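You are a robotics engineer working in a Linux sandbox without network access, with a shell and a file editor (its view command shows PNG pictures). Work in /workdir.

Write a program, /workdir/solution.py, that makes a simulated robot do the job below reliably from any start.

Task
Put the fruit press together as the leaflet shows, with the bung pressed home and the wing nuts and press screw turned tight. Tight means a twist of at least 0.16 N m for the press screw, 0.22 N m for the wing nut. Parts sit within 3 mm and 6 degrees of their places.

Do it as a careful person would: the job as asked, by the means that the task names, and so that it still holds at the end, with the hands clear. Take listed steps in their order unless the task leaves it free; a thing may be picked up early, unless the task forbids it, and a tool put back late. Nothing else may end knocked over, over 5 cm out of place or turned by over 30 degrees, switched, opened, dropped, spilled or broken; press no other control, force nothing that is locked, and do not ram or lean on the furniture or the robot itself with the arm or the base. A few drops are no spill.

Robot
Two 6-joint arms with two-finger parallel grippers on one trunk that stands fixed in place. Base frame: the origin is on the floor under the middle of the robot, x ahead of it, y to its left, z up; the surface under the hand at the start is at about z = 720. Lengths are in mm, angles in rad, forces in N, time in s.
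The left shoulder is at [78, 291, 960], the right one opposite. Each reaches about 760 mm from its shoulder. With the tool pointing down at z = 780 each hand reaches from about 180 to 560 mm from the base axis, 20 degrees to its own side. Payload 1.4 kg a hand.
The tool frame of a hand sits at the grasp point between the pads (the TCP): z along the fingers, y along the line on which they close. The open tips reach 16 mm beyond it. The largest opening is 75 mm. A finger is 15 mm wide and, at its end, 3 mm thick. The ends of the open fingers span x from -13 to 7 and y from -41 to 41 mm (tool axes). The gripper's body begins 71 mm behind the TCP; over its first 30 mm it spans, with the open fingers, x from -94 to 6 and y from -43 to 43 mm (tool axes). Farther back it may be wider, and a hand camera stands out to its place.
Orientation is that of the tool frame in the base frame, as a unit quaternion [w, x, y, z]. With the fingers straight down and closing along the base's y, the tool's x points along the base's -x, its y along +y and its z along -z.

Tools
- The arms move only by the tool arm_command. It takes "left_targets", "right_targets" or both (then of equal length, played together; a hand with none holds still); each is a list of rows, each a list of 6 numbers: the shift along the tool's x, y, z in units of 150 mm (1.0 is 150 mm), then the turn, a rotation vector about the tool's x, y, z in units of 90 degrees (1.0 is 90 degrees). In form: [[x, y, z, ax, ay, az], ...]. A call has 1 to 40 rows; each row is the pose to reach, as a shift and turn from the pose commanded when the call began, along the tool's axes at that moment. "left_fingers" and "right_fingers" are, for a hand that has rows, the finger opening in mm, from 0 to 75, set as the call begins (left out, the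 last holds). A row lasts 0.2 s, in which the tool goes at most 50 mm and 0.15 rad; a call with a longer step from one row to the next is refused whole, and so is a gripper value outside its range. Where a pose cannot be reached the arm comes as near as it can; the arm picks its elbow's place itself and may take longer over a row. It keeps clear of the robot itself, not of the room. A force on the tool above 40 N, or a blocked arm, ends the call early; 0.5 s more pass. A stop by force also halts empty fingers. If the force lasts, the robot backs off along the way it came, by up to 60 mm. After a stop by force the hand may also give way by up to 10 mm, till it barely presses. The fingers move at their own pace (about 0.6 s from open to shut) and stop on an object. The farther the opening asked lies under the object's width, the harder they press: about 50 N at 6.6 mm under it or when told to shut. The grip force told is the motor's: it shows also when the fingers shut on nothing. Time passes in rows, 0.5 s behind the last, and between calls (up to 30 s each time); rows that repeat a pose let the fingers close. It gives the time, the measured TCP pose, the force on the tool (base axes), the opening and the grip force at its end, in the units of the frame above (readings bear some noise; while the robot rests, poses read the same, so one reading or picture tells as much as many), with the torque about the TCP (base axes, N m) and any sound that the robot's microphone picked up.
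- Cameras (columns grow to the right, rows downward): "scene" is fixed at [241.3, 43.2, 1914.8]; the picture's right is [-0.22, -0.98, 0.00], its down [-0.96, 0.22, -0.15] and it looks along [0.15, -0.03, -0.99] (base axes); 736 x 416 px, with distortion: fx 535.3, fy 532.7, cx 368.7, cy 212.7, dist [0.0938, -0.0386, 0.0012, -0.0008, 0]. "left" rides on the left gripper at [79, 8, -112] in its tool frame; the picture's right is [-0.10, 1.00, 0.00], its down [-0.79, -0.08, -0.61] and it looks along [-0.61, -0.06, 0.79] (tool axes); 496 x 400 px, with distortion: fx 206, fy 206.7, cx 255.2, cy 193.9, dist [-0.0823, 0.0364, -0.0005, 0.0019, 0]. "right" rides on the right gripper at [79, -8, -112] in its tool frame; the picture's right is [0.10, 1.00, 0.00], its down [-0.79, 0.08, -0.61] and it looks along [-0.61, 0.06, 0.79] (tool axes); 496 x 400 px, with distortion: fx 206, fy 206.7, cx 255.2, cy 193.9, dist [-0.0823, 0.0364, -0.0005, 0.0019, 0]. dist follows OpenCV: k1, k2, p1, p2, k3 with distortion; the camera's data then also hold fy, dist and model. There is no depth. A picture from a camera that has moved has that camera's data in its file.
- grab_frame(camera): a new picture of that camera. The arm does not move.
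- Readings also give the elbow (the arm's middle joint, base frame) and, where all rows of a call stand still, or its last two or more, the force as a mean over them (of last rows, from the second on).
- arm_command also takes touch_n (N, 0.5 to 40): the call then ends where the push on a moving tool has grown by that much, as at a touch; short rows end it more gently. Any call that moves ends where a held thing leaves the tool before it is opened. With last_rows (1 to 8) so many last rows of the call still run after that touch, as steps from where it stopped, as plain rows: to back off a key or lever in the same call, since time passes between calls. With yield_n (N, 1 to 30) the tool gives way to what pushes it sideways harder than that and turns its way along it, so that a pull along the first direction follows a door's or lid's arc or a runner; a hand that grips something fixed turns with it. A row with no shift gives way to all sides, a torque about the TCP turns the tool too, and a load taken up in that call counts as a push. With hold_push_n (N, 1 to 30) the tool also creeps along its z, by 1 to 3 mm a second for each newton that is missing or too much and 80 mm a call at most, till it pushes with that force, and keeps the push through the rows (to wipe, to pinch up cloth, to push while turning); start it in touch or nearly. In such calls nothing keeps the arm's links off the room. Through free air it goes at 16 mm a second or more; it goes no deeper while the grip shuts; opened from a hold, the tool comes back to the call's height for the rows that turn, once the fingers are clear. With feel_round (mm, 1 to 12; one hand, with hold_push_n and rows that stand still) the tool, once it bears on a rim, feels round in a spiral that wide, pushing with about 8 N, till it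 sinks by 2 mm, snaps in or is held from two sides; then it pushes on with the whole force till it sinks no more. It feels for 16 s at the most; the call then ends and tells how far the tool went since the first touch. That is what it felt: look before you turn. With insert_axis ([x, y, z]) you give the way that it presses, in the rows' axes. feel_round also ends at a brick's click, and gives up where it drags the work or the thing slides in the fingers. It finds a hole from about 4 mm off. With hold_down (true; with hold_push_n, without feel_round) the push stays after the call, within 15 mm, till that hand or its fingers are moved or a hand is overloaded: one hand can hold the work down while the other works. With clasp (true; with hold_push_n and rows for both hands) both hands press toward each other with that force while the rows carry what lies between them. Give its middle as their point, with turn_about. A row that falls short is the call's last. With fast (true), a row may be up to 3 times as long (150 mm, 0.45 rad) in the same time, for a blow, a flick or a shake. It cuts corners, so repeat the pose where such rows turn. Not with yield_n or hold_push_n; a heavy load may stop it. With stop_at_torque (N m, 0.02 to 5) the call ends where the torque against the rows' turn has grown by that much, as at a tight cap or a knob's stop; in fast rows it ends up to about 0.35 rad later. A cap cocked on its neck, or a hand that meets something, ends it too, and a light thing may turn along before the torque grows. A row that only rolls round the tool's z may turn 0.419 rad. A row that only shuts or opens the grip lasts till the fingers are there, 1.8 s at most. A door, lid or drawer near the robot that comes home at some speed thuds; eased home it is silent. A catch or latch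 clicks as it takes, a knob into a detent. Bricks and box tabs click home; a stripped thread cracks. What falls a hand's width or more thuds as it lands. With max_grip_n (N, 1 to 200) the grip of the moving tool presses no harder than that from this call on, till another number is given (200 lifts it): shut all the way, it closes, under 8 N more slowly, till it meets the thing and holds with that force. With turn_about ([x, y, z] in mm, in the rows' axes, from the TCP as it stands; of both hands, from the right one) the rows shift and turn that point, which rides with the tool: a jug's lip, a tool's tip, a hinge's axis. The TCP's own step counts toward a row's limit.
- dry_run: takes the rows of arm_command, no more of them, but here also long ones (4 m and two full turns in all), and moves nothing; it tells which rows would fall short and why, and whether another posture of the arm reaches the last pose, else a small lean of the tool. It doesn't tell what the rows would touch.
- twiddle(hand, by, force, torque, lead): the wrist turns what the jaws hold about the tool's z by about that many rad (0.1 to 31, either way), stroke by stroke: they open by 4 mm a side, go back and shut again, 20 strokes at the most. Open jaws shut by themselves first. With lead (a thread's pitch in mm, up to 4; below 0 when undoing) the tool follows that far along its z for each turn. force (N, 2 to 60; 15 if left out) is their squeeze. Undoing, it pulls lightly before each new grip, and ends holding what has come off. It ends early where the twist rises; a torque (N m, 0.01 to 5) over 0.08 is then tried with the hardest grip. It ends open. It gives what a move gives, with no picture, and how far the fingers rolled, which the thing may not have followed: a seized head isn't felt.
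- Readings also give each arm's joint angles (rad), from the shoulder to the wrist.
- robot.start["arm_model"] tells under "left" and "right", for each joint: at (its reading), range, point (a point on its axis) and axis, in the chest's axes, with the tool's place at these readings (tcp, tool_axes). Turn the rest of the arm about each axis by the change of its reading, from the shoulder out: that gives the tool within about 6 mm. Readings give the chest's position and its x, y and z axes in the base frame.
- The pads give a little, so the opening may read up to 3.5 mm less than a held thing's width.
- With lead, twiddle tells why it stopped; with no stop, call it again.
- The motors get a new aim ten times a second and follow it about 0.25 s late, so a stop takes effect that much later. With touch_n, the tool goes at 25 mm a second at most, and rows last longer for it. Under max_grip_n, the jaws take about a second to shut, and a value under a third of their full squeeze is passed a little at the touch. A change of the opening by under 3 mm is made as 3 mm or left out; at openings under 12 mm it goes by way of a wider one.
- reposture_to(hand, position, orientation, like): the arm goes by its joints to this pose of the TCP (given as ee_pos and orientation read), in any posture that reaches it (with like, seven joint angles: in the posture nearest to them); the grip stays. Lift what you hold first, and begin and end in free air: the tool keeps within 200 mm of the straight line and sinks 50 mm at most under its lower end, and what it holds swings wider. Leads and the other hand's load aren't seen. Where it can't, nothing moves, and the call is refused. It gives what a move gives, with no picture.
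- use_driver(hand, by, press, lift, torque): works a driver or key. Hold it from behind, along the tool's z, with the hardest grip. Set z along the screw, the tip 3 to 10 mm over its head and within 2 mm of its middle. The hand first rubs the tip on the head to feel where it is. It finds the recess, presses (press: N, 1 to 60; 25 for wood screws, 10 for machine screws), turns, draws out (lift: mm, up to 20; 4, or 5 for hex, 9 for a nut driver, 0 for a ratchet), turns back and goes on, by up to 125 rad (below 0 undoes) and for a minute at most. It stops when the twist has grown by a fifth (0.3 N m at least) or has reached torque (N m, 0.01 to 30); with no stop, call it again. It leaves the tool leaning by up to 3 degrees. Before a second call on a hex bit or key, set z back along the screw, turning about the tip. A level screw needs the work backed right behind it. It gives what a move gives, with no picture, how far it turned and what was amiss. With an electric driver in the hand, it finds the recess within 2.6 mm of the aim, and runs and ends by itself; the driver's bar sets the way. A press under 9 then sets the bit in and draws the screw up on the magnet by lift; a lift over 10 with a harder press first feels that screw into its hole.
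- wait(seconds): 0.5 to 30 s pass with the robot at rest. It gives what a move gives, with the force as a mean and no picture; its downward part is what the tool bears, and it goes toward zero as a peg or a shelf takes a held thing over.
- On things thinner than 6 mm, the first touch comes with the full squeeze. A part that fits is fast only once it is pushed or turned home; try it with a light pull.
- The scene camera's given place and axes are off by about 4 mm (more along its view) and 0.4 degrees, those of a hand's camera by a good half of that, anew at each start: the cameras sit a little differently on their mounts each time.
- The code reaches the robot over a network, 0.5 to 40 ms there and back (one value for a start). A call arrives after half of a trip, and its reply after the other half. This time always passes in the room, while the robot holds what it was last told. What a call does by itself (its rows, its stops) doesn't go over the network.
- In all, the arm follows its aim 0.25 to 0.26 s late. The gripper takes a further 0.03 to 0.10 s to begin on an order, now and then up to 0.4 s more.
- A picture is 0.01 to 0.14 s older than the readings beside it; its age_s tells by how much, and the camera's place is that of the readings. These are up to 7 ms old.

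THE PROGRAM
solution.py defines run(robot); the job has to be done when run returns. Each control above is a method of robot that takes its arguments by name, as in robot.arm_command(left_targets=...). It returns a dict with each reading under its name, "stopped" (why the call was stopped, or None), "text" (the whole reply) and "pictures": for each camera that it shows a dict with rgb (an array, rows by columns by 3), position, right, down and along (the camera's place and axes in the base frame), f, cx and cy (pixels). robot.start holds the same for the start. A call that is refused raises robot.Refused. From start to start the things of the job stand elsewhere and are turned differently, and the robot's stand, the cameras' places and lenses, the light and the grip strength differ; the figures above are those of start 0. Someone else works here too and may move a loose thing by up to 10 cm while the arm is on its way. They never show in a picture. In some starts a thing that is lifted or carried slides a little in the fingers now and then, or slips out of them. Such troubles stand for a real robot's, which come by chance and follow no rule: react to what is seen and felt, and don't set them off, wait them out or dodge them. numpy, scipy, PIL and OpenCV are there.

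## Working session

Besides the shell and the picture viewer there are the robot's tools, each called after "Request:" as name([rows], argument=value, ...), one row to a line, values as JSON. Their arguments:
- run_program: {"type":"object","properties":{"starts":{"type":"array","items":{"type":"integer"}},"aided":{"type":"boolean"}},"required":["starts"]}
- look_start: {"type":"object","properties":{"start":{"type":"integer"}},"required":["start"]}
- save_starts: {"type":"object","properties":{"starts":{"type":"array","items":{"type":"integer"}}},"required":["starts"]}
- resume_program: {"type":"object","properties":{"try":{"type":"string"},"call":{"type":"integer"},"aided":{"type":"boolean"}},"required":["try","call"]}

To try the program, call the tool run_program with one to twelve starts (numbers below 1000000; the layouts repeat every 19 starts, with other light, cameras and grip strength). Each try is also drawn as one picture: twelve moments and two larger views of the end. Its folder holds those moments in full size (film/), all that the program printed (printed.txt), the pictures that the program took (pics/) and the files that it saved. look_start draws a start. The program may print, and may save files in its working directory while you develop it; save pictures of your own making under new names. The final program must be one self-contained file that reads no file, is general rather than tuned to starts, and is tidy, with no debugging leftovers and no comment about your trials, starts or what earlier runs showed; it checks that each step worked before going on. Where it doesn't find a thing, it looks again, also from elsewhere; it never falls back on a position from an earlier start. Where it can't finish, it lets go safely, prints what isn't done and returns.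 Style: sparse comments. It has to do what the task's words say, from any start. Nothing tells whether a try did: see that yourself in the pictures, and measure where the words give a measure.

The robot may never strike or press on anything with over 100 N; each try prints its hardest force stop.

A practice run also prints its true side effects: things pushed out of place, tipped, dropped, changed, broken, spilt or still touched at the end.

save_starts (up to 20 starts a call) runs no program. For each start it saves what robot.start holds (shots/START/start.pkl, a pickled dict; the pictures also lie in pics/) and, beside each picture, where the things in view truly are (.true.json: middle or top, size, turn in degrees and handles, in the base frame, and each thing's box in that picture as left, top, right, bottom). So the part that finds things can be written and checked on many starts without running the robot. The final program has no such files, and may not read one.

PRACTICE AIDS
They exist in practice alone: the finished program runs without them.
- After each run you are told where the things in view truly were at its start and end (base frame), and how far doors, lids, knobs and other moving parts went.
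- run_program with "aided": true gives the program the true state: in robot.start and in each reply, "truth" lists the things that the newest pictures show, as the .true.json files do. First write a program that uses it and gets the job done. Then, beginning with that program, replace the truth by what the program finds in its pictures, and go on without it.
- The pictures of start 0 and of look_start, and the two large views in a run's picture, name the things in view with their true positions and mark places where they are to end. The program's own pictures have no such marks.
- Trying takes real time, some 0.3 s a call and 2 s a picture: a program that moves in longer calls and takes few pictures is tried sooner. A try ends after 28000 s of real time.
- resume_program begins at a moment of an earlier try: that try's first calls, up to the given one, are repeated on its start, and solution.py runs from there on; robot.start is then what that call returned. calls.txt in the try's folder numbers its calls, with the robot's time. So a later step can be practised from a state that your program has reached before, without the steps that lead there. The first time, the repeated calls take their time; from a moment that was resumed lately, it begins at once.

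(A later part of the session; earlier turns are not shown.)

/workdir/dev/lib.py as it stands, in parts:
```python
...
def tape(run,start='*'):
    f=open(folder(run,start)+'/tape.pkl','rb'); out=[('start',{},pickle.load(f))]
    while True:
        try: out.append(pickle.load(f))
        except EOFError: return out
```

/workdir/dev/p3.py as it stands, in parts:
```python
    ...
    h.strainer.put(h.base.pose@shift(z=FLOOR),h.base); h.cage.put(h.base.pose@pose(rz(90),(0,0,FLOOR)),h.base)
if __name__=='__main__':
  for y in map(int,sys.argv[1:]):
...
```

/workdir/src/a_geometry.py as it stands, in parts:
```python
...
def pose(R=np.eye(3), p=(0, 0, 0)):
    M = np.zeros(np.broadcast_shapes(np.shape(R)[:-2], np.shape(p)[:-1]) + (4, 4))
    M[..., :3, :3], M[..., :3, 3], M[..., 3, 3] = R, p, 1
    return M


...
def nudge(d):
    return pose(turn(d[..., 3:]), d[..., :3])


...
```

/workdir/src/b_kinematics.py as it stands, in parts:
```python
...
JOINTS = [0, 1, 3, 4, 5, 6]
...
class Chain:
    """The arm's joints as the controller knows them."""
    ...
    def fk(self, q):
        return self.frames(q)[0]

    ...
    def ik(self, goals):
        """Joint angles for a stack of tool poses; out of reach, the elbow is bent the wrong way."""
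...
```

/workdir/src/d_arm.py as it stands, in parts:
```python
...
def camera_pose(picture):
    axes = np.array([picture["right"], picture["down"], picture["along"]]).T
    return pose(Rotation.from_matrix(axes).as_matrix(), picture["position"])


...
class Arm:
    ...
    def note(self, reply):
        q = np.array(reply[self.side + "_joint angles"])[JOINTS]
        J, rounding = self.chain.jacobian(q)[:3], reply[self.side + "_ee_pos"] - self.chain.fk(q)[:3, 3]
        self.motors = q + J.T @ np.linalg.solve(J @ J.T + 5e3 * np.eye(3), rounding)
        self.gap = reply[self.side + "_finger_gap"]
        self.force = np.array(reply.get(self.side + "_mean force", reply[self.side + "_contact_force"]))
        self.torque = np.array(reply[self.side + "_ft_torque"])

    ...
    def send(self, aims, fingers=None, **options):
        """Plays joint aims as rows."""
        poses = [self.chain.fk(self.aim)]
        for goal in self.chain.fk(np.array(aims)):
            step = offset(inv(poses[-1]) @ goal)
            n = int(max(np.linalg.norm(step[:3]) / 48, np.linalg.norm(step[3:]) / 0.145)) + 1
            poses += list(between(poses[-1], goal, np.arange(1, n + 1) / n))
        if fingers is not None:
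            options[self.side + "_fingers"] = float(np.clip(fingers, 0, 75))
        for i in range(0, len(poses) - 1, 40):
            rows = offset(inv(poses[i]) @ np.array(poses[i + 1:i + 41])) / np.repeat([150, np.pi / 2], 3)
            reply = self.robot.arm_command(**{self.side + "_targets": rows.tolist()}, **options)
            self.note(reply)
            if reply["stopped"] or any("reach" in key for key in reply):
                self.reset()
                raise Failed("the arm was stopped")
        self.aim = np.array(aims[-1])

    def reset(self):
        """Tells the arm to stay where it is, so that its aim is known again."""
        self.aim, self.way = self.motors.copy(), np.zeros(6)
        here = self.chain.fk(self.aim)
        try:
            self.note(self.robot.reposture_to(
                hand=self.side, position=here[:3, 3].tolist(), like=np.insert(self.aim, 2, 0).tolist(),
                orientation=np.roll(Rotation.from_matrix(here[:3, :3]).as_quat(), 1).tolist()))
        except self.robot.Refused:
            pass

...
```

Request:
run_program(starts=[2])

```text
start 2: the program ran to its end; ended at 250 s after 157 calls; force stops 0; side effects: none; picture: runs/017_start2/film.png
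truly, at the start (base frame, mm): strainer disc middle [354.0, 331.0, 730.0], turned -166.0 degrees; basket cage middle [514.0, 386.0, 756.0], turned -174.0 degrees; stave middle [496.0, -132.0, 773.0], turned 0.0 degrees; stave middle [496.0, -174.0, 773.0], turned 0.0 degrees; stave middle [496.0, -216.0, 773.0], turned 0.0 degrees; stave middle [496.0, -258.0, 773.0], turned 0.0 degrees; stave middle [540.0, -132.0, 773.0], turned 0.0 degrees; stave middle [540.0, -174.0, 773.0], turned 0.0 degrees; stave middle [540.0, -216.0, 773.0], turned 0.0 degrees; stave middle [540.0, -258.0, 773.0], turned 0.0 degrees; stave middle [584.0, -132.0, 773.0], turned 0.0 degrees; stave middle [584.0, -174.0, 773.0], turned 0.0 degrees; stave middle [584.0, -216.0, 773.0], turned 0.0 degrees; stave middle [584.0, -258.0, 773.0], turned 0.0 degrees; press ram middle [403.0, 135.0, 764.0], turned 87.0 degrees; cross beam middle [283.0, 48.0, 733.0], turned -88.0 degrees
truly, at the end (base frame, mm): strainer disc middle [495.0, 61.0, 756.0], turned 69.0 degrees; basket cage middle [495.0, 60.0, 782.0], turned -90.0 degrees; stave middle [496.0, -132.0, 773.0], turned 0.0 degrees; stave middle [496.0, -174.0, 773.0], turned 0.0 degrees; stave middle [496.0, -216.0, 773.0], turned 0.0 degrees; stave middle [496.0, -258.0, 773.0], turned 0.0 degrees; stave middle [540.0, -132.0, 773.0], turned 0.0 degrees; stave middle [540.0, -174.0, 773.0], turned 0.0 degrees; stave middle [540.0, -216.0, 773.0], turned 0.0 degrees; stave middle [540.0, -258.0, 773.0], turned 0.0 degrees; stave middle [584.0, -132.0, 773.0], turned 0.0 degrees; stave middle [584.0, -174.0, 773.0], turned 0.0 degrees; stave middle [584.0, -216.0, 773.0], turned 0.0 degrees; stave middle [584.0, -258.0, 773.0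], turned 0.0 degrees; press ram middle [403.0, 135.0, 764.0], turned 87.0 degrees; cross beam middle [283.0, 48.0, 733.0], turned -88.0 degrees
no way to carry the stave
```

```bash
cd /workdir; ./L 17 2 "plan strai"
```

```text
28/14 40 plan strainer disc 3.04 carries 1 left tilts (hd 105 tilt 10) (hd -15 tilt 10) width 34 to [487.1 59.7 746.2 yaw -120.0 slant 0.0]
30/15 62   spot strainer disc[345.9 330.6 720.1 yaw 2.9 slant 0.0] 0.76
32/16 64   spot strainer disc[345.6 331.2 720.2 yaw 2.5 slant 0.0] 0.83
34/16 67   at grasp [ 0.08  0.31 -0.48]
35/16 69   gap 32.80 34
38/17 77   camera [-1.04 -0.63 -1.64] [ 0.13  0.07 -0.03] 0.70 223 {}
38/17 77   in hand [-0.2   0.35 -0.27] [-0.97 -0.49  0.17] 0.50 77
44/18 84   camera [-0.78  0.02 -0.53] [-0.05  0.04  0.11] 0.45 200 {}
44/18 84   in hand [-0.29  0.6  -0.05] [ 0.45  2.11 -0.09] 0.53 77
44/18 84   off [ 0.41  0.2  -2.  ]
45/18 86   lower 7 [  4.16  -2.85 -15.04] [ 2.  -1.2  5.2]
46/18 89   wiggle 1.00 [  4.49  -3.08 -14.44] [ 0.6 -0.9  4.3]
47/18 91   wiggle 2.00 [  3.01  -2.38 -15.51] [ 2.5 -1.8  3.6]
48/18 94   wiggle 3.00 [ 0.14 -1.63 -3.11] [ 3.3 -2.2  1.1]
49/18 95   lower -1.50 [ 0.63 -1.28 -0.87] [ 2.6 -1.   6.5]
53/19 100   camera [-0.6  -0.56 -0.92] [ 0.12 -0.05  0.11] 0.75 244 {}
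53/19 100 PLACED strainer disc[487.3 59.9 744.6 yaw -120.0 slant 0.3] [-0.29 -0.02 -1.67] [-0.33 -0.1  -0.  ] 0.86 94
53/19 100 plan basket cage 2.00 carries 1 left tilts (hd -39 tilt 35) (hd 45 tilt 35) width 18.10 to [487.1 59.7 746.2 yaw 90.0 slant 0.0]
55/20 104   spot basket cage[507.4 384.8 719.8 yaw 6.2 slant 0.0] 0.38
57/21 106   spot basket cage[507.7 385.0 721.0 yaw 5.6 slant 0.0] 0.57
61/21 112   at grasp [0.49 0.3  0.36]
62/21 113   gap 16.80 18.10
65/22 123   camera [-0.04 -0.47 -0.88] [-0.07  0.1   0.07] 0.52 81 {}
65/22 123   in hand [ 0.19 -0.2  -0.2 ] [ 0.2  -0.32  0.01] 0.52 249
71/23 130   camera [ 0.59  0.02 -0.24] [ 0.11  0.08 -0.1 ] 0.31 85 {}
71/23 130   in hand [ 0.21  0.02 -0.23] [ 0.11  0.04 -0.09] 0.51 249
71/23 130   off [ 9.05 -5.73  7.23]
76/24 135   camera [-0.2  -0.34 -0.37] [ 0.06  0.05 -0.1 ] 0.48 94 {}
76/24 135   in hand [ 0.11 -0.06  0.19] [ 0.15 -0.13 -0.1 ] 0.50 248
76/24 135   off [-13.37   9.96  -9.75]
81/25 139   camera [-0.17 -0.24 -0.43] [0.   0.02 0.03] 0.39 85 {}
81/25 139   in hand [-0.27  0.21 -0.19] [-0.04  0.05  0.08] 0.50 248
81/25 139   off [-0.92 -1.01 -0.09]
82/25 141   lower 7 [-11.84   4.91 -13.14] [-0.2 -0.4 -0.9]
83/25 144   wiggle 1.00 [-12.45   4.98 -12.26] [ 2.7 -1.2 -3.3]
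84/25 146   wiggle 2.00 [-12.19   4.64 -10.17] [ 1.2 -1.8 -3.4]
85/25 149   wiggle 3.00 [-12.3    4.64  -7.22] [ 3.6 -2.3 -2.2]
86/25 150   lower -1.50 [-11.5    5.35  -5.75] [ 2.2 -0.4  1.3]
87/25 153   wiggle 1.00 [-11.82   5.03  -5.91] [ 1.3 -2.   0. ]
88/25 155   wiggle 2.00 [-11.78   5.08  -5.98] [ 2.3 -2.6 -1.1]
89/25 158   wiggle 3.00 [-12.44   5.29  -6.84] [ 2.9 -2.2 -0.1]
89/25 158 FAILED the basket cage doesn't go in
90/25 160 plan basket cage 2.00 carries 1 left tilts (hd 45 tilt 36) (hd 45 tilt 35) width 18.80 to [487.1 59.7 746.2 yaw 90.0 slant 0.0]
92/26 162   camera [-1.48 -0.92 -0.19] [-0.07 -0.01  0.08] 0.51 81 {}
92/26 162   in hand [ 0.06 -0.02 -0.09] [ 0.02 -0.07  0.05] 0.49 249
96/27 167   camera [ 0.06 -0.73 -0.76] [ 0.02  0.1  -0.06] 0.44 87 {}
96/27 167   in hand [ 0.15 -0.07 -0.01] [ 0.01 -0.08 -0.02] 0.50 248
96/27 167   off [-0.89 -0.23  0.31]
99/28 169   camera [-0.21 -0.56 -0.8 ] [0.03 0.06 0.05] 0.39 86 {}
99/28 169   in hand [ 0.01 -0.13  0.26] [-0.04  0.09 -0.11] 0.49 248
99/28 169   off [-0.4   0.11  0.74]
100/28 171   lower 7 [ -7.7    2.95 -17.44] [-0.3 -0.7  1.9]
101/28 174   wiggle 1.00 [ -7.3    3.31 -17.92] [ 1.3 -2.7  0.4]
102/28 176   wiggle 2.00 [ -6.91   3.03 -18.14] [ 1.  -2.5  0.3]
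103/28 179   wiggle 3.00 [ -6.79   2.75 -17.63] [ 0.4 -1.8  2.4]
103/28 179 FAILED the basket cage doesn't go in
104/28 181 plan basket cage 2.00 carries 1 left tilts (hd 45 tilt 36) (hd 45 tilt 35) width 18.80 to [487.1 59.7 746.2 yaw 90.0 slant 0.0]
106/29 182   camera [-0.9  -0.67 -0.39] [-0.04  0.04  0.08] 0.45 79 {}
106/29 182   in hand [-0.26  0.02 -0.09] [-0.04  0.12  0.09] 0.49 249
112/30 190   camera [ 0.03 -0.41 -0.79] [ 0.02  0.09 -0.04] 0.52 83 {}
112/30 190   in hand [0.26 0.09 0.07] [ 0.16 -0.15 -0.04] 0.51 249
112/30 190   off [-4.96  2.45 -1.39]
117/31 195   camera [ 0.23 -0.54 -0.25] [ 0.07  0.03 -0.1 ] 0.35 85 {}
117/31 195   in hand [-0.05 -0.12  0.02] [-0.08 -0.01  0.  ] 0.50 248
117/31 195   off [-2.69  0.82 -1.06]
122/32 199   camera [ 0.32 -0.34 -0.46] [ 0.06  0.04 -0.07] 0.38 86 {}
122/32 199   in hand [-0.05 -0.1  -0.09] [-0.08  0.14 -0.06] 0.50 248
122/32 199   off [-0.94  1.4  -0.35]
123/32 201   lower 7 [ -6.14   3.56 -17.87] [-1.4 -0.6  5.9]
124/32 204   wiggle 1.00 [ -5.89   3.18 -17.7 ] [ 1.8 -3.1  1.1]
125/32 206   wiggle 2.00 [ -5.71   3.13 -17.64] [ 1.1 -2.8  0.8]
126/32 209   wiggle 3.00 [ -5.41   2.91 -18.01] [ 0.8 -2.8  1.2]
126/32 209 FAILED the basket cage doesn't go in
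127/32 211 plan basket cage 2.00 carries 1 left tilts (hd 45 tilt 36) (hd 45 tilt 35) width 18.80 to [487.1 59.7 746.2 yaw 90.0 slant 0.0]
129/33 213   camera [-0.79 -0.72 -0.32] [-0.    0.02  0.05] 0.49 83 {}
129/33 213   in hand [0.09 0.31 0.16] [ 0.07 -0.01  0.06] 0.46 249
135/34 220   camera [ 0.1  -0.21 -0.98] [-0.01  0.07  0.05] 0.42 84 {}
135/34 220   in hand [-0.06  0.04  0.02] [-0.   -0.11  0.09] 0.48 248
135/34 220   off [-4.05  1.41  0.18]
140/35 225   camera [-0.24 -0.54 -0.61] [ 0.01  0.03 -0.  ] 0.33 86 {}
140/35 225   in hand [-0.08 -0.23 -0.16] [-0.1   0.   -0.13] 0.51 248
140/35 225   off [-1.67  1.21 -1.31]
145/36 230   camera [-0.17 -0.54 -0.74] [ 0.02  0.07 -0.  ] 0.39 86 {}
145/36 230   in hand [0.09 0.11 0.01] [ 0.1  -0.14  0.08] 0.49 248
145/36 230   off [-2.38  1.96 -1.33]
146/36 231   lower 7 [-0.84  0.12 -9.47] [ 0.3 -0.1 -0.7]
147/36 234   wiggle 1.00 [-1.34 -0.7  -5.58] [ 3.5 -1.8 -3.2]
148/36 235   lower -1.50 [-1.2  -0.21 -1.55] [ 0.4  0.3 -2.1]
152/37 240   camera [-0.2  -0.63 -0.64] [-0.11  0.03  0.06] 0.69 87 {}
152/37 240 PLACED basket cage[487.6 59.5 746.3 yaw 89.9 slant 0.3] [-0.21 -0.48  0.05] [-0.3  -0.17 -0.1 ] 0.73 213
152/37 240 SLOT 45.01
152/37 240 plan stave 3.10 carries 1 right tilts (hd -0 tilt 45) (hd 45 tilt 45) width 20 to [526.7 99.3 754.2 yaw 45.0 slant 0.0]
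155/38 249   spot stave[576.3 -174.9 724.0 yaw 0.1 slant 0.5] 0.05
155/38 249 FAILED the stave is not where it was
157/40 249 FIND stave[?]
157/40 249   try stave[611.4 -171.6 725.0 yaw 3.9 slant 90.0] 0.24
157/40 249   try stave[582.0 -171.4 725.0 yaw 1.7 slant 90.0] 0.37
157/40 249   try stave[652.4 -81.4 730.0 yaw 14.6 slant 90.0] 0.28
157/40 249   try stave[640.2 -149.5 730.0 yaw 16.2 slant 90.0] 0.46
157/40 249   try stave[575.2 -174.9 730.0 yaw 90.3 slant 90.0] 0.27
157/40 249 FIND stave[640.2 -149.5 730.0 yaw 16.2 slant 90.0]
157/40 249 SLOT 45.01
157/40 249 FAILED no way to carry the stave
157/40 249 SLOT 45.01
157/40 249 FAILED no way to carry the stave
157/40 249 SLOT 45.01
157/40 249 FAILED no way to carry the stave
157/40 249 SLOT 45.01
157/40 249 FAILED no way to carry the stave
157/40 249 SLOT 45.01
157/40 249 FAILED no way to carry the stave
157/40 249 SLOT 45.01
157/40 249 FAILED no way to carry the stave
```

```bash
cd /workdir/dev; cat > j1.py <<'E'
from lib import *
def joints(run,st,side,a,b):
    t=tape(run,st); ch=Chain(t[0][2],side); C=ch.fk(np.array(t[0][2][side+'_joint angles'])[JOINTS]); lc=lq=np.zeros(6)
    for i,(n,k,r) in enumerate(t):
        if n=='arm_command' and side+'_targets' in k:
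            rows=np.array(k[side+'_targets'])*np.repeat([150,np.pi/2],3); C=C@nudge(rows[-1])
        elif n=='reposture_to' and k['hand']==side: C=pose(Rotation.from_quat(np.roll(k['orientation'],-1)).as_matrix(),k['position'])
        else: continue
        c=np.degrees(ch.ik(C)); q=np.degrees(np.array(r[side+'_joint angles'])[JOINTS])
        if a<=i<=b: print(i,'n%2d'%len(k.get(side+'_targets',[])),'dq',' '.join('%5.1f'%x for x in q-lq),'| c-q',' '.join('%5.2f'%x for x in c-q),'| F',r[side+'_contact_force'],r[side+'_ft_torque'])
        lc,lq=c,q
    return q
if __name__=='__main__': print(joints(int(sys.argv[1]),sys.argv[2],sys.argv[3],int(sys.argv[4]),int(sys.argv[5])))
E
python3 j1.py 17 2 left 56 88
```

```text
56 n 8 dq   0.9   4.0  15.8 -21.5   0.5   1.3 | c-q  0.32  1.33  0.85 -1.00  0.68  0.62 | F [-1.2, 0.5, 1.4] [-0.01, 0.04, -0.02]
58 n 3 dq  -0.1   0.0   0.0  -0.4  -0.1  -0.6 | c-q  0.17  1.40  0.43 -0.69 -0.95 -0.65 | F [0.1, 0.1, 1.2] [0.01, 0.0, 0.04]
59 n 3 dq   0.0   0.1   0.1   0.0   0.0   0.0 | c-q  0.03  1.49  0.15 -0.35 -1.06 -0.27 | F [-0.1, -0.6, 0.3] [0.02, -0.01, -0.01]
60 n 7 dq   0.0   3.4   2.0  -4.7  -0.3  -0.3 | c-q -0.14  1.68  0.10 -0.20 -0.91 -0.57 | F [0.2, -0.2, -0.1] [-0.03, 0.06, 0.0]
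61 n 3 dq  -0.1  -0.1   0.0  -0.2   0.0   0.3 | c-q  0.00  0.84  0.42 -0.84 -0.52  0.63 | F [-0.2, 0.1, 0.4] [0.03, 0.0, 0.0]
62 n 1 dq   0.0   0.0   0.0   0.0   0.0   0.1 | c-q  0.00  0.84  0.42 -0.84 -0.52  0.51 | F [0.5, 1.4, 3.5] [-0.07, 0.33, -0.15]
63 n12 dq   0.1  -7.2 -15.6  25.3   0.3   0.1 | c-q -0.01 -2.74 -2.04  1.09 -0.69  0.50 | F [-0.5, 0.3, -5.0] [0.1, -0.14, -0.02]
64 n30 dq  57.0  -6.2   7.7  12.2  62.8 133.6 | c-q  0.29  0.45 -0.01 -1.69  1.75  1.01 | F [0.0, 0.9, -2.0] [0.09, 0.17, 0.01]
66 n 9 dq  -0.5   5.1  11.6 -16.9   0.3   0.3 | c-q -0.38  0.16  0.43 -2.61  1.81  0.85 | F [-0.3, -0.7, -1.8] [0.12, 0.16, 0.02]
67 n 3 dq   0.0  -0.2   0.2  -0.3   0.3   0.0 | c-q -0.09 -2.39 -0.11 -2.90  2.10  0.46 | F [1.2, -1.1, -3.2] [0.05, 0.18, 0.01]
68 n 3 dq   0.1   0.0   0.0   0.0   0.0  -0.2 | c-q -0.06 -2.88 -0.08 -3.61  2.37  0.51 | F [1.9, -2.3, -3.1] [0.11, 0.21, 0.09]
69 n 3 dq   0.0  -0.1   0.2  -0.2   0.1  -0.3 | c-q  0.00 -3.18 -0.41 -4.04  2.63  0.59 | F [0.3, -2.0, -4.6] [0.13, 0.21, 0.04]
70 n 3 dq   0.1  -0.3   0.1   0.0   0.2   0.1 | c-q -0.08 -3.32 -0.39 -4.62  2.72  1.26 | F [1.0, -1.6, -3.8] [0.14, 0.3, 0.07]
72 n 3 dq  -0.1  -0.3   0.3  -0.2   0.1   0.2 | c-q  0.05 -3.29 -0.66 -4.99  2.69  1.53 | F [1.1, -1.6, -4.1] [0.12, 0.31, 0.09]
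73 n 3 dq   0.1   0.0   0.0   0.1   0.0   0.5 | c-q -0.05 -2.47 -2.20 -4.84  2.21  1.50 | F [-3.4, 1.3, -3.9] [0.16, 0.25, 0.0]
74 n 3 dq   0.0   0.0   0.0   0.0   0.0  -0.1 | c-q -0.05 -3.68 -1.14 -6.16  1.99  1.21 | F [-0.4, 0.4, -5.3] [0.15, 0.31, 0.02]
75 n 3 dq   0.0  -1.1   0.0  -4.5   0.2  -0.3 | c-q -0.05 -2.86 -0.94 -2.32  1.68  1.32 | F [2.1, -1.3, -4.0] [0.12, 0.14, -0.01]
77 n 3 dq   0.1   0.5  -1.1   3.1   0.3   1.1 | c-q -0.16  0.51 -1.98 -0.56  1.56  0.90 | F [-3.0, 2.6, -3.2] [0.08, 0.12, 0.02]
78 n 3 dq  -0.1   0.2   0.1   0.0  -0.1  -1.1 | c-q -0.04  0.48 -1.38 -0.47  0.64  0.19 | F [-1.5, 0.8, -2.1] [0.09, 0.08, 0.0]
79 n 3 dq   0.0   0.7   0.0   0.6   0.0   0.7 | c-q -0.04  0.12 -1.13 -0.68  0.48  1.13 | F [-0.4, 1.6, -2.5] [0.08, 0.1, -0.06]
80 n 3 dq   0.1  -0.1  -0.1   0.0   0.0  -0.7 | c-q -0.16 -0.45 -0.87 -1.58  0.30 -0.11 | F [-1.8, 0.9, -3.6] [0.13, 0.1, 0.01]
82 n 5 dq  -0.4   1.1   0.5  -3.6  -0.1   0.4 | c-q -0.32  0.41  0.36 -1.88 -0.02  1.09 | F [-0.2, -0.4, -0.9] [0.14, 0.13, -0.01]
83 n10 dq  -0.1   0.0   0.3  -0.5   0.0  -0.1 | c-q -0.24 -1.83  0.43 -1.11 -0.59 -0.21 | F [2.7, -1.2, -3.3] [0.16, 0.04, -0.01]
84 n10 dq   0.1   0.3  -0.1   0.0   0.1   0.3 | c-q -0.35 -2.16  0.50 -1.13 -0.46 -0.49 | F [1.2, -1.8, -3.4] [0.13, 0.07, 0.0]
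85 n10 dq   0.0   0.4   0.0  -0.3   0.1  -0.2 | c-q -0.35 -2.57  0.50 -0.79 -0.39 -0.32 | F [3.6, -2.3, -2.2] [0.12, 0.09, -0.02]
86 n 5 dq   0.5   0.2   0.1  -0.1   0.1   0.0 | c-q  0.29  0.33  0.77  0.41 -0.30 -0.30 | F [2.2, -0.4, 1.3] [0.05, 0.12, 0.03]
87 n10 dq  -0.5  -0.2   0.1  -0.2   0.0   0.1 | c-q -0.35 -1.86  0.92 -1.79 -0.88 -0.42 | F [1.3, -2.0, 0.0] [0.17, 0.16, 0.07]
88 n10 dq   0.0  -0.1   0.2  -0.2   0.0  -0.2 | c-q -0.35 -1.76  0.68 -1.59 -0.69 -0.19 | F [2.3, -2.6, -1.1] [0.14, 0.17, 0.02]
[-48.7    3.72  90.99  79.01  87.72 -37.59]
```

```bash
cd /workdir; wc -l src/*.py dev/*.py exp/*.py; cat src/a_geometry.py src/b_kinematics.py
```

```text
   145 src/a_geometry.py
    84 src/b_kinematics.py
   309 src/c_shape.py
   225 src/d_arm.py
   404 src/e_vision.py
   189 src/f_plan.py
   180 src/g_job.py
   156 src/h_carry.py
    45 src/i_steps.py
    10 dev/b1.py
    37 dev/base0.py
    58 dev/debug.py
    14 dev/e1.py
    10 dev/geo.py
    13 dev/j1.py
    25 dev/k1.py
    54 dev/k2.py
    15 dev/k3.py
     7 dev/k4.py
    44 dev/kin.py
    16 dev/l1.py
    28 dev/lib.py
    28 dev/m1.py
    14 dev/m2.py
    15 dev/m3.py
    19 dev/m4.py
    24 dev/m5.py
    15 dev/m6.py
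    35 dev/m7.py
    15 dev/m8.py
    16 dev/meas.py
    94 dev/meas_old.py
    73 dev/models.py
     8 dev/mont.py
    15 dev/p1.py
    28 dev/p2.py
    23 dev/p3.py
     6 dev/r1.py
    16 dev/show.py
    22 dev/t1.py
     8 dev/t2.py
     6 dev/v1.py
    27 dev/v2.py
    75 dev/vis.py
    10 exp/bung.py
    21 exp/data1.py
     7 exp/e1.py
    31 exp/simple.py
    19 exp/stiff.py
     3 exp/survey.py
  2741 total
"""Assembles the fruit press: bung, strainer, cage, staves, ram, beam, wing nuts, press screw."""
import copy
import itertools

import cv2
import numpy as np
from scipy.spatial import ConvexHull
from scipy.spatial.transform import Rotation

TABLE = 720.0
UP = np.array([0.0, 0.0, 1.0])


class Failed(Exception):
    """A step did not work."""


# ---------------------------------------------------------------- geometry

def turn(w):
    return Rotation.from_rotvec(w).as_matrix()


def angle_axis(R):
    return Rotation.from_matrix(R).as_rotvec()


def rx(deg):
    return turn(np.multiply.outer(np.radians(deg), [1, 0, 0]))


def ry(deg):
    return turn(np.multiply.outer(np.radians(deg), [0, 1, 0]))


def rz(deg):
    return turn(np.multiply.outer(np.radians(deg), [0, 0, 1]))


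def pose(R=np.eye(3), p=(0, 0, 0)):
    M = np.zeros(np.broadcast_shapes(np.shape(R)[:-2], np.shape(p)[:-1]) + (4, 4))
    M[..., :3, :3], M[..., :3, 3], M[..., 3, 3] = R, p, 1
    return M


def shift(x=0.0, y=0.0, z=0.0):
    return pose(p=(x, y, z))


def on_table(x, y, yaw=0.0, z=0.0):
    return pose(rz(yaw), (x, y, TABLE + z))


def inv(M):
    return np.linalg.inv(M)


def carry(M, points):
    moved = np.asarray(points, float) @ np.swapaxes(M[..., :3, :3], -1, -2)
    return moved + (M[:3, 3] if M.ndim == 2 else M[..., None, :3, 3])


def nudge(d):
    return pose(turn(d[..., 3:]), d[..., :3])


def offset(M):
    return np.concatenate([M[..., :3, 3], angle_axis(M[..., :3, :3])], -1)


def between(A, B, t):
    """The pose at the fraction t of the way from A to B."""
    return A @ nudge(np.multiply.outer(t, offset(inv(A) @ B)))


def unit(v):
    return v / np.maximum(np.linalg.norm(v, axis=-1, keepdims=True), 1e-12)


def heading(v):
    return np.degrees(np.arctan2(v[1], v[0]))


def wrap(deg, period=360.0):
    return (deg + period / 2) % period - period / 2


def slant(M):
    return np.degrees(np.arccos(np.clip(M[2, 2], -1, 1)))


def pointing(yaw, tilt):
    """Fingers down, then leaned by tilt towards the heading yaw; they close level."""
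    return rz(yaw) @ ry(-tilt) @ np.diag([-1.0, 1.0, -1.0])


def ngon(r, n, start=0.0):
    a = start + np.arange(n) * 2 * np.pi / n
    return r * np.c_[np.cos(a), np.sin(a)]


def rect(w, h, x=0.0, y=0.0):
    return np.array([[-w, -h], [w, -h], [w, h], [-w, h]]) / 2 + [x, y]


def at_height(xy, z):
    return np.c_[xy, np.full(len(xy), float(z))]


def skew(v):
    return np.cross(np.eye(3), np.asarray(v)[..., None, :])


def spaced(n):
    return (np.arange(n) + 0.5) / max(n, 1) * 0.8 + 0.1


def grid(*axes):
    return np.stack(np.meshgrid(*axes, indexing="ij"), -1).reshape(-1, len(axes))


def span(half, step):
    return np.linspace(-half, half, 2 * int(np.ceil(half / step)) + 1)


def displaced(M, d):
    """M shifted by d[:3] and turned about its origin by d[3:], in base axes."""
    return pose(turn(d[..., 3:]) @ M[:3, :3], M[:3, 3] + d[..., :3])


def displacement(A, B):
    spin = angle_axis(B[..., :3, :3] @ np.swapaxes(A[..., :3, :3], -1, -2))
    return np.concatenate([B[..., :3, 3] - A[..., :3, 3], spin], -1)


def spread(x=0.0, y=0.0, z=0.0, ax=0.0, ay=0.0, az=0.0):
    """How far a pose may be off, in mm and degrees, as the columns of a matrix."""
    sizes = np.r_[x, y, z, np.radians([ax, ay, az])]
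    return np.diag(sizes)[:, sizes > 0]


def spread_about(frame, M, **sizes):
    """The spread of the pose M, given along and about the axes of another frame."""
    R, lever = frame[:3, :3], skew(M[:3, 3] - frame[:3, 3])
    return np.block([[R, -lever @ R], [0 * R, R]]) @ spread(**sizes)


# ---------------------------------------------------------------- kinematics

JOINTS = [0, 1, 3, 4, 5, 6]
UPRIGHT = np.array([0, 0, 0, 0, np.pi / 2, 0])


class Chain:
    """The arm's joints as the controller knows them."""

    def __init__(self, start, side):
        model = start["arm_model"][side]
        chest = np.round(start["chest position"], -1)
        self.zero = np.array(model["at"])[JOINTS]
        self.limits = np.array(model["range"])[JOINTS]
        self.points = np.array(model["point"])[JOINTS] + chest
        self.axes = unit(np.array(model["axis"])[JOINTS])
        R = Rotation.from_matrix(np.array(model["tool_axes"]).T).as_matrix()
        self.tool = pose(R, np.array(model["tcp"]) + chest)
        self.cross = skew(self.axes)
        self.cross2 = self.cross @ self.cross
        tool, points, axes = self.frames(UPRIGHT)
        self.shoulder = np.r_[points[0, :2], points[1, 2]]
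        self.hand = np.sign(axes[0, 2])
        self.lead = points[1, 0] - points[0, 0]
        self.links = np.linalg.norm(np.diff(points[1:4], axis=0), axis=1)
        self.crook = np.arctan2(*(points[3] - points[2])[::2])
        self.neck = points[4, 2] - points[3, 2]
        self.wrist = np.array([points[3, 0] - tool[0, 3], 0, points[4, 2] - tool[2, 3], 1])

    def frames(self, q):
        """Tool pose, joint points and joint axes, for any stack of joint readings."""
        d = (np.asarray(q) - self.zero)[..., None, None]
        steps = np.eye(3) + np.sin(d) * self.cross + (1 - np.cos(d)) * self.cross2
        R, p = np.broadcast_to(np.eye(3), steps.shape[:-3] + (3, 3)), 0.0
        points, axes = [], []
        for j in range(6):
            points.append(R @ self.points[j] + p)
            axes.append(R @ self.axes[j])
            R = R @ steps[..., j, :, :]
            p = points[-1] - R @ self.points[j]
        return pose(R, p) @ self.tool, np.stack(points, -2), np.stack(axes, -2)

    def fk(self, q):
        return self.frames(q)[0]

    def jacobian(self, q, point=None):
        M, points, axes = self.frames(q)
        point = M[..., :3, 3] if point is None else point
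        lever = np.cross(axes, point[..., None, :] - points)
        return np.swapaxes(np.concatenate([lever, axes], -1), -1, -2)

    def ik(self, goals):
        """Joint angles for a stack of tool poses; out of reach, the elbow is bent the wrong way."""
        wx, wy, wz = np.moveaxis((goals @ self.wrist)[..., :3] - self.shoulder, -1, 0)
        swing = np.arctan2(wy, wx)
        c, s = np.cos(swing)[..., None], np.sin(swing)[..., None]
        out = c * goals[..., 0, :3] + s * goals[..., 1, :3]
        side = c * goals[..., 1, :3] - s * goals[..., 0, :3]
        pitch = np.arctan2(-out[..., 2], -goals[..., 2, 2]) + np.pi
        r = np.hypot(wx, wy) - self.lead - self.neck * np.sin(pitch)
        h = wz - self.neck * np.cos(pitch)
        a, b = self.links
        fold = (r * r + h * h - a * a - b * b) / (2 * a * b)
        bend = np.arccos(np.clip(fold, -1, 1))
        lift = np.arctan2(r, h) - np.arctan2(b * np.sin(bend), a + b * np.cos(bend))
        elbow = bend - self.crook - np.maximum(fold - 1, 0)
        yaw = np.pi / 2 - self.hand * np.arcsin(np.clip(side[..., 2], -1, 1))
        roll = self.hand * np.arctan2(side[..., 0], side[..., 1])
        return np.stack([self.hand * swing, lift, elbow, pitch - lift - elbow, yaw, roll], -1)

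    def margin(self, q):
        """Least angle left to a joint's end; a nearly straight elbow counts as one."""
        room = np.minimum(q - self.limits[:, 0], self.limits[:, 1] - q)
        return np.minimum(room.min(-1), q[..., 2] - 0.42)

    def loads(self, q):
        """The hand's weight as a torque on each joint, N m."""
        M, points, axes = self.frames(q)
        torque = 0.0
        for kg, centre in ((0.35, (-44, 0, -165, 1)), (0.6, (-40, 0, -95, 1))):
            torque = torque - 9.81e-3 * kg * np.cross(axes, (M @ centre)[..., None, :3] - points)[..., 2]
        return torque
```

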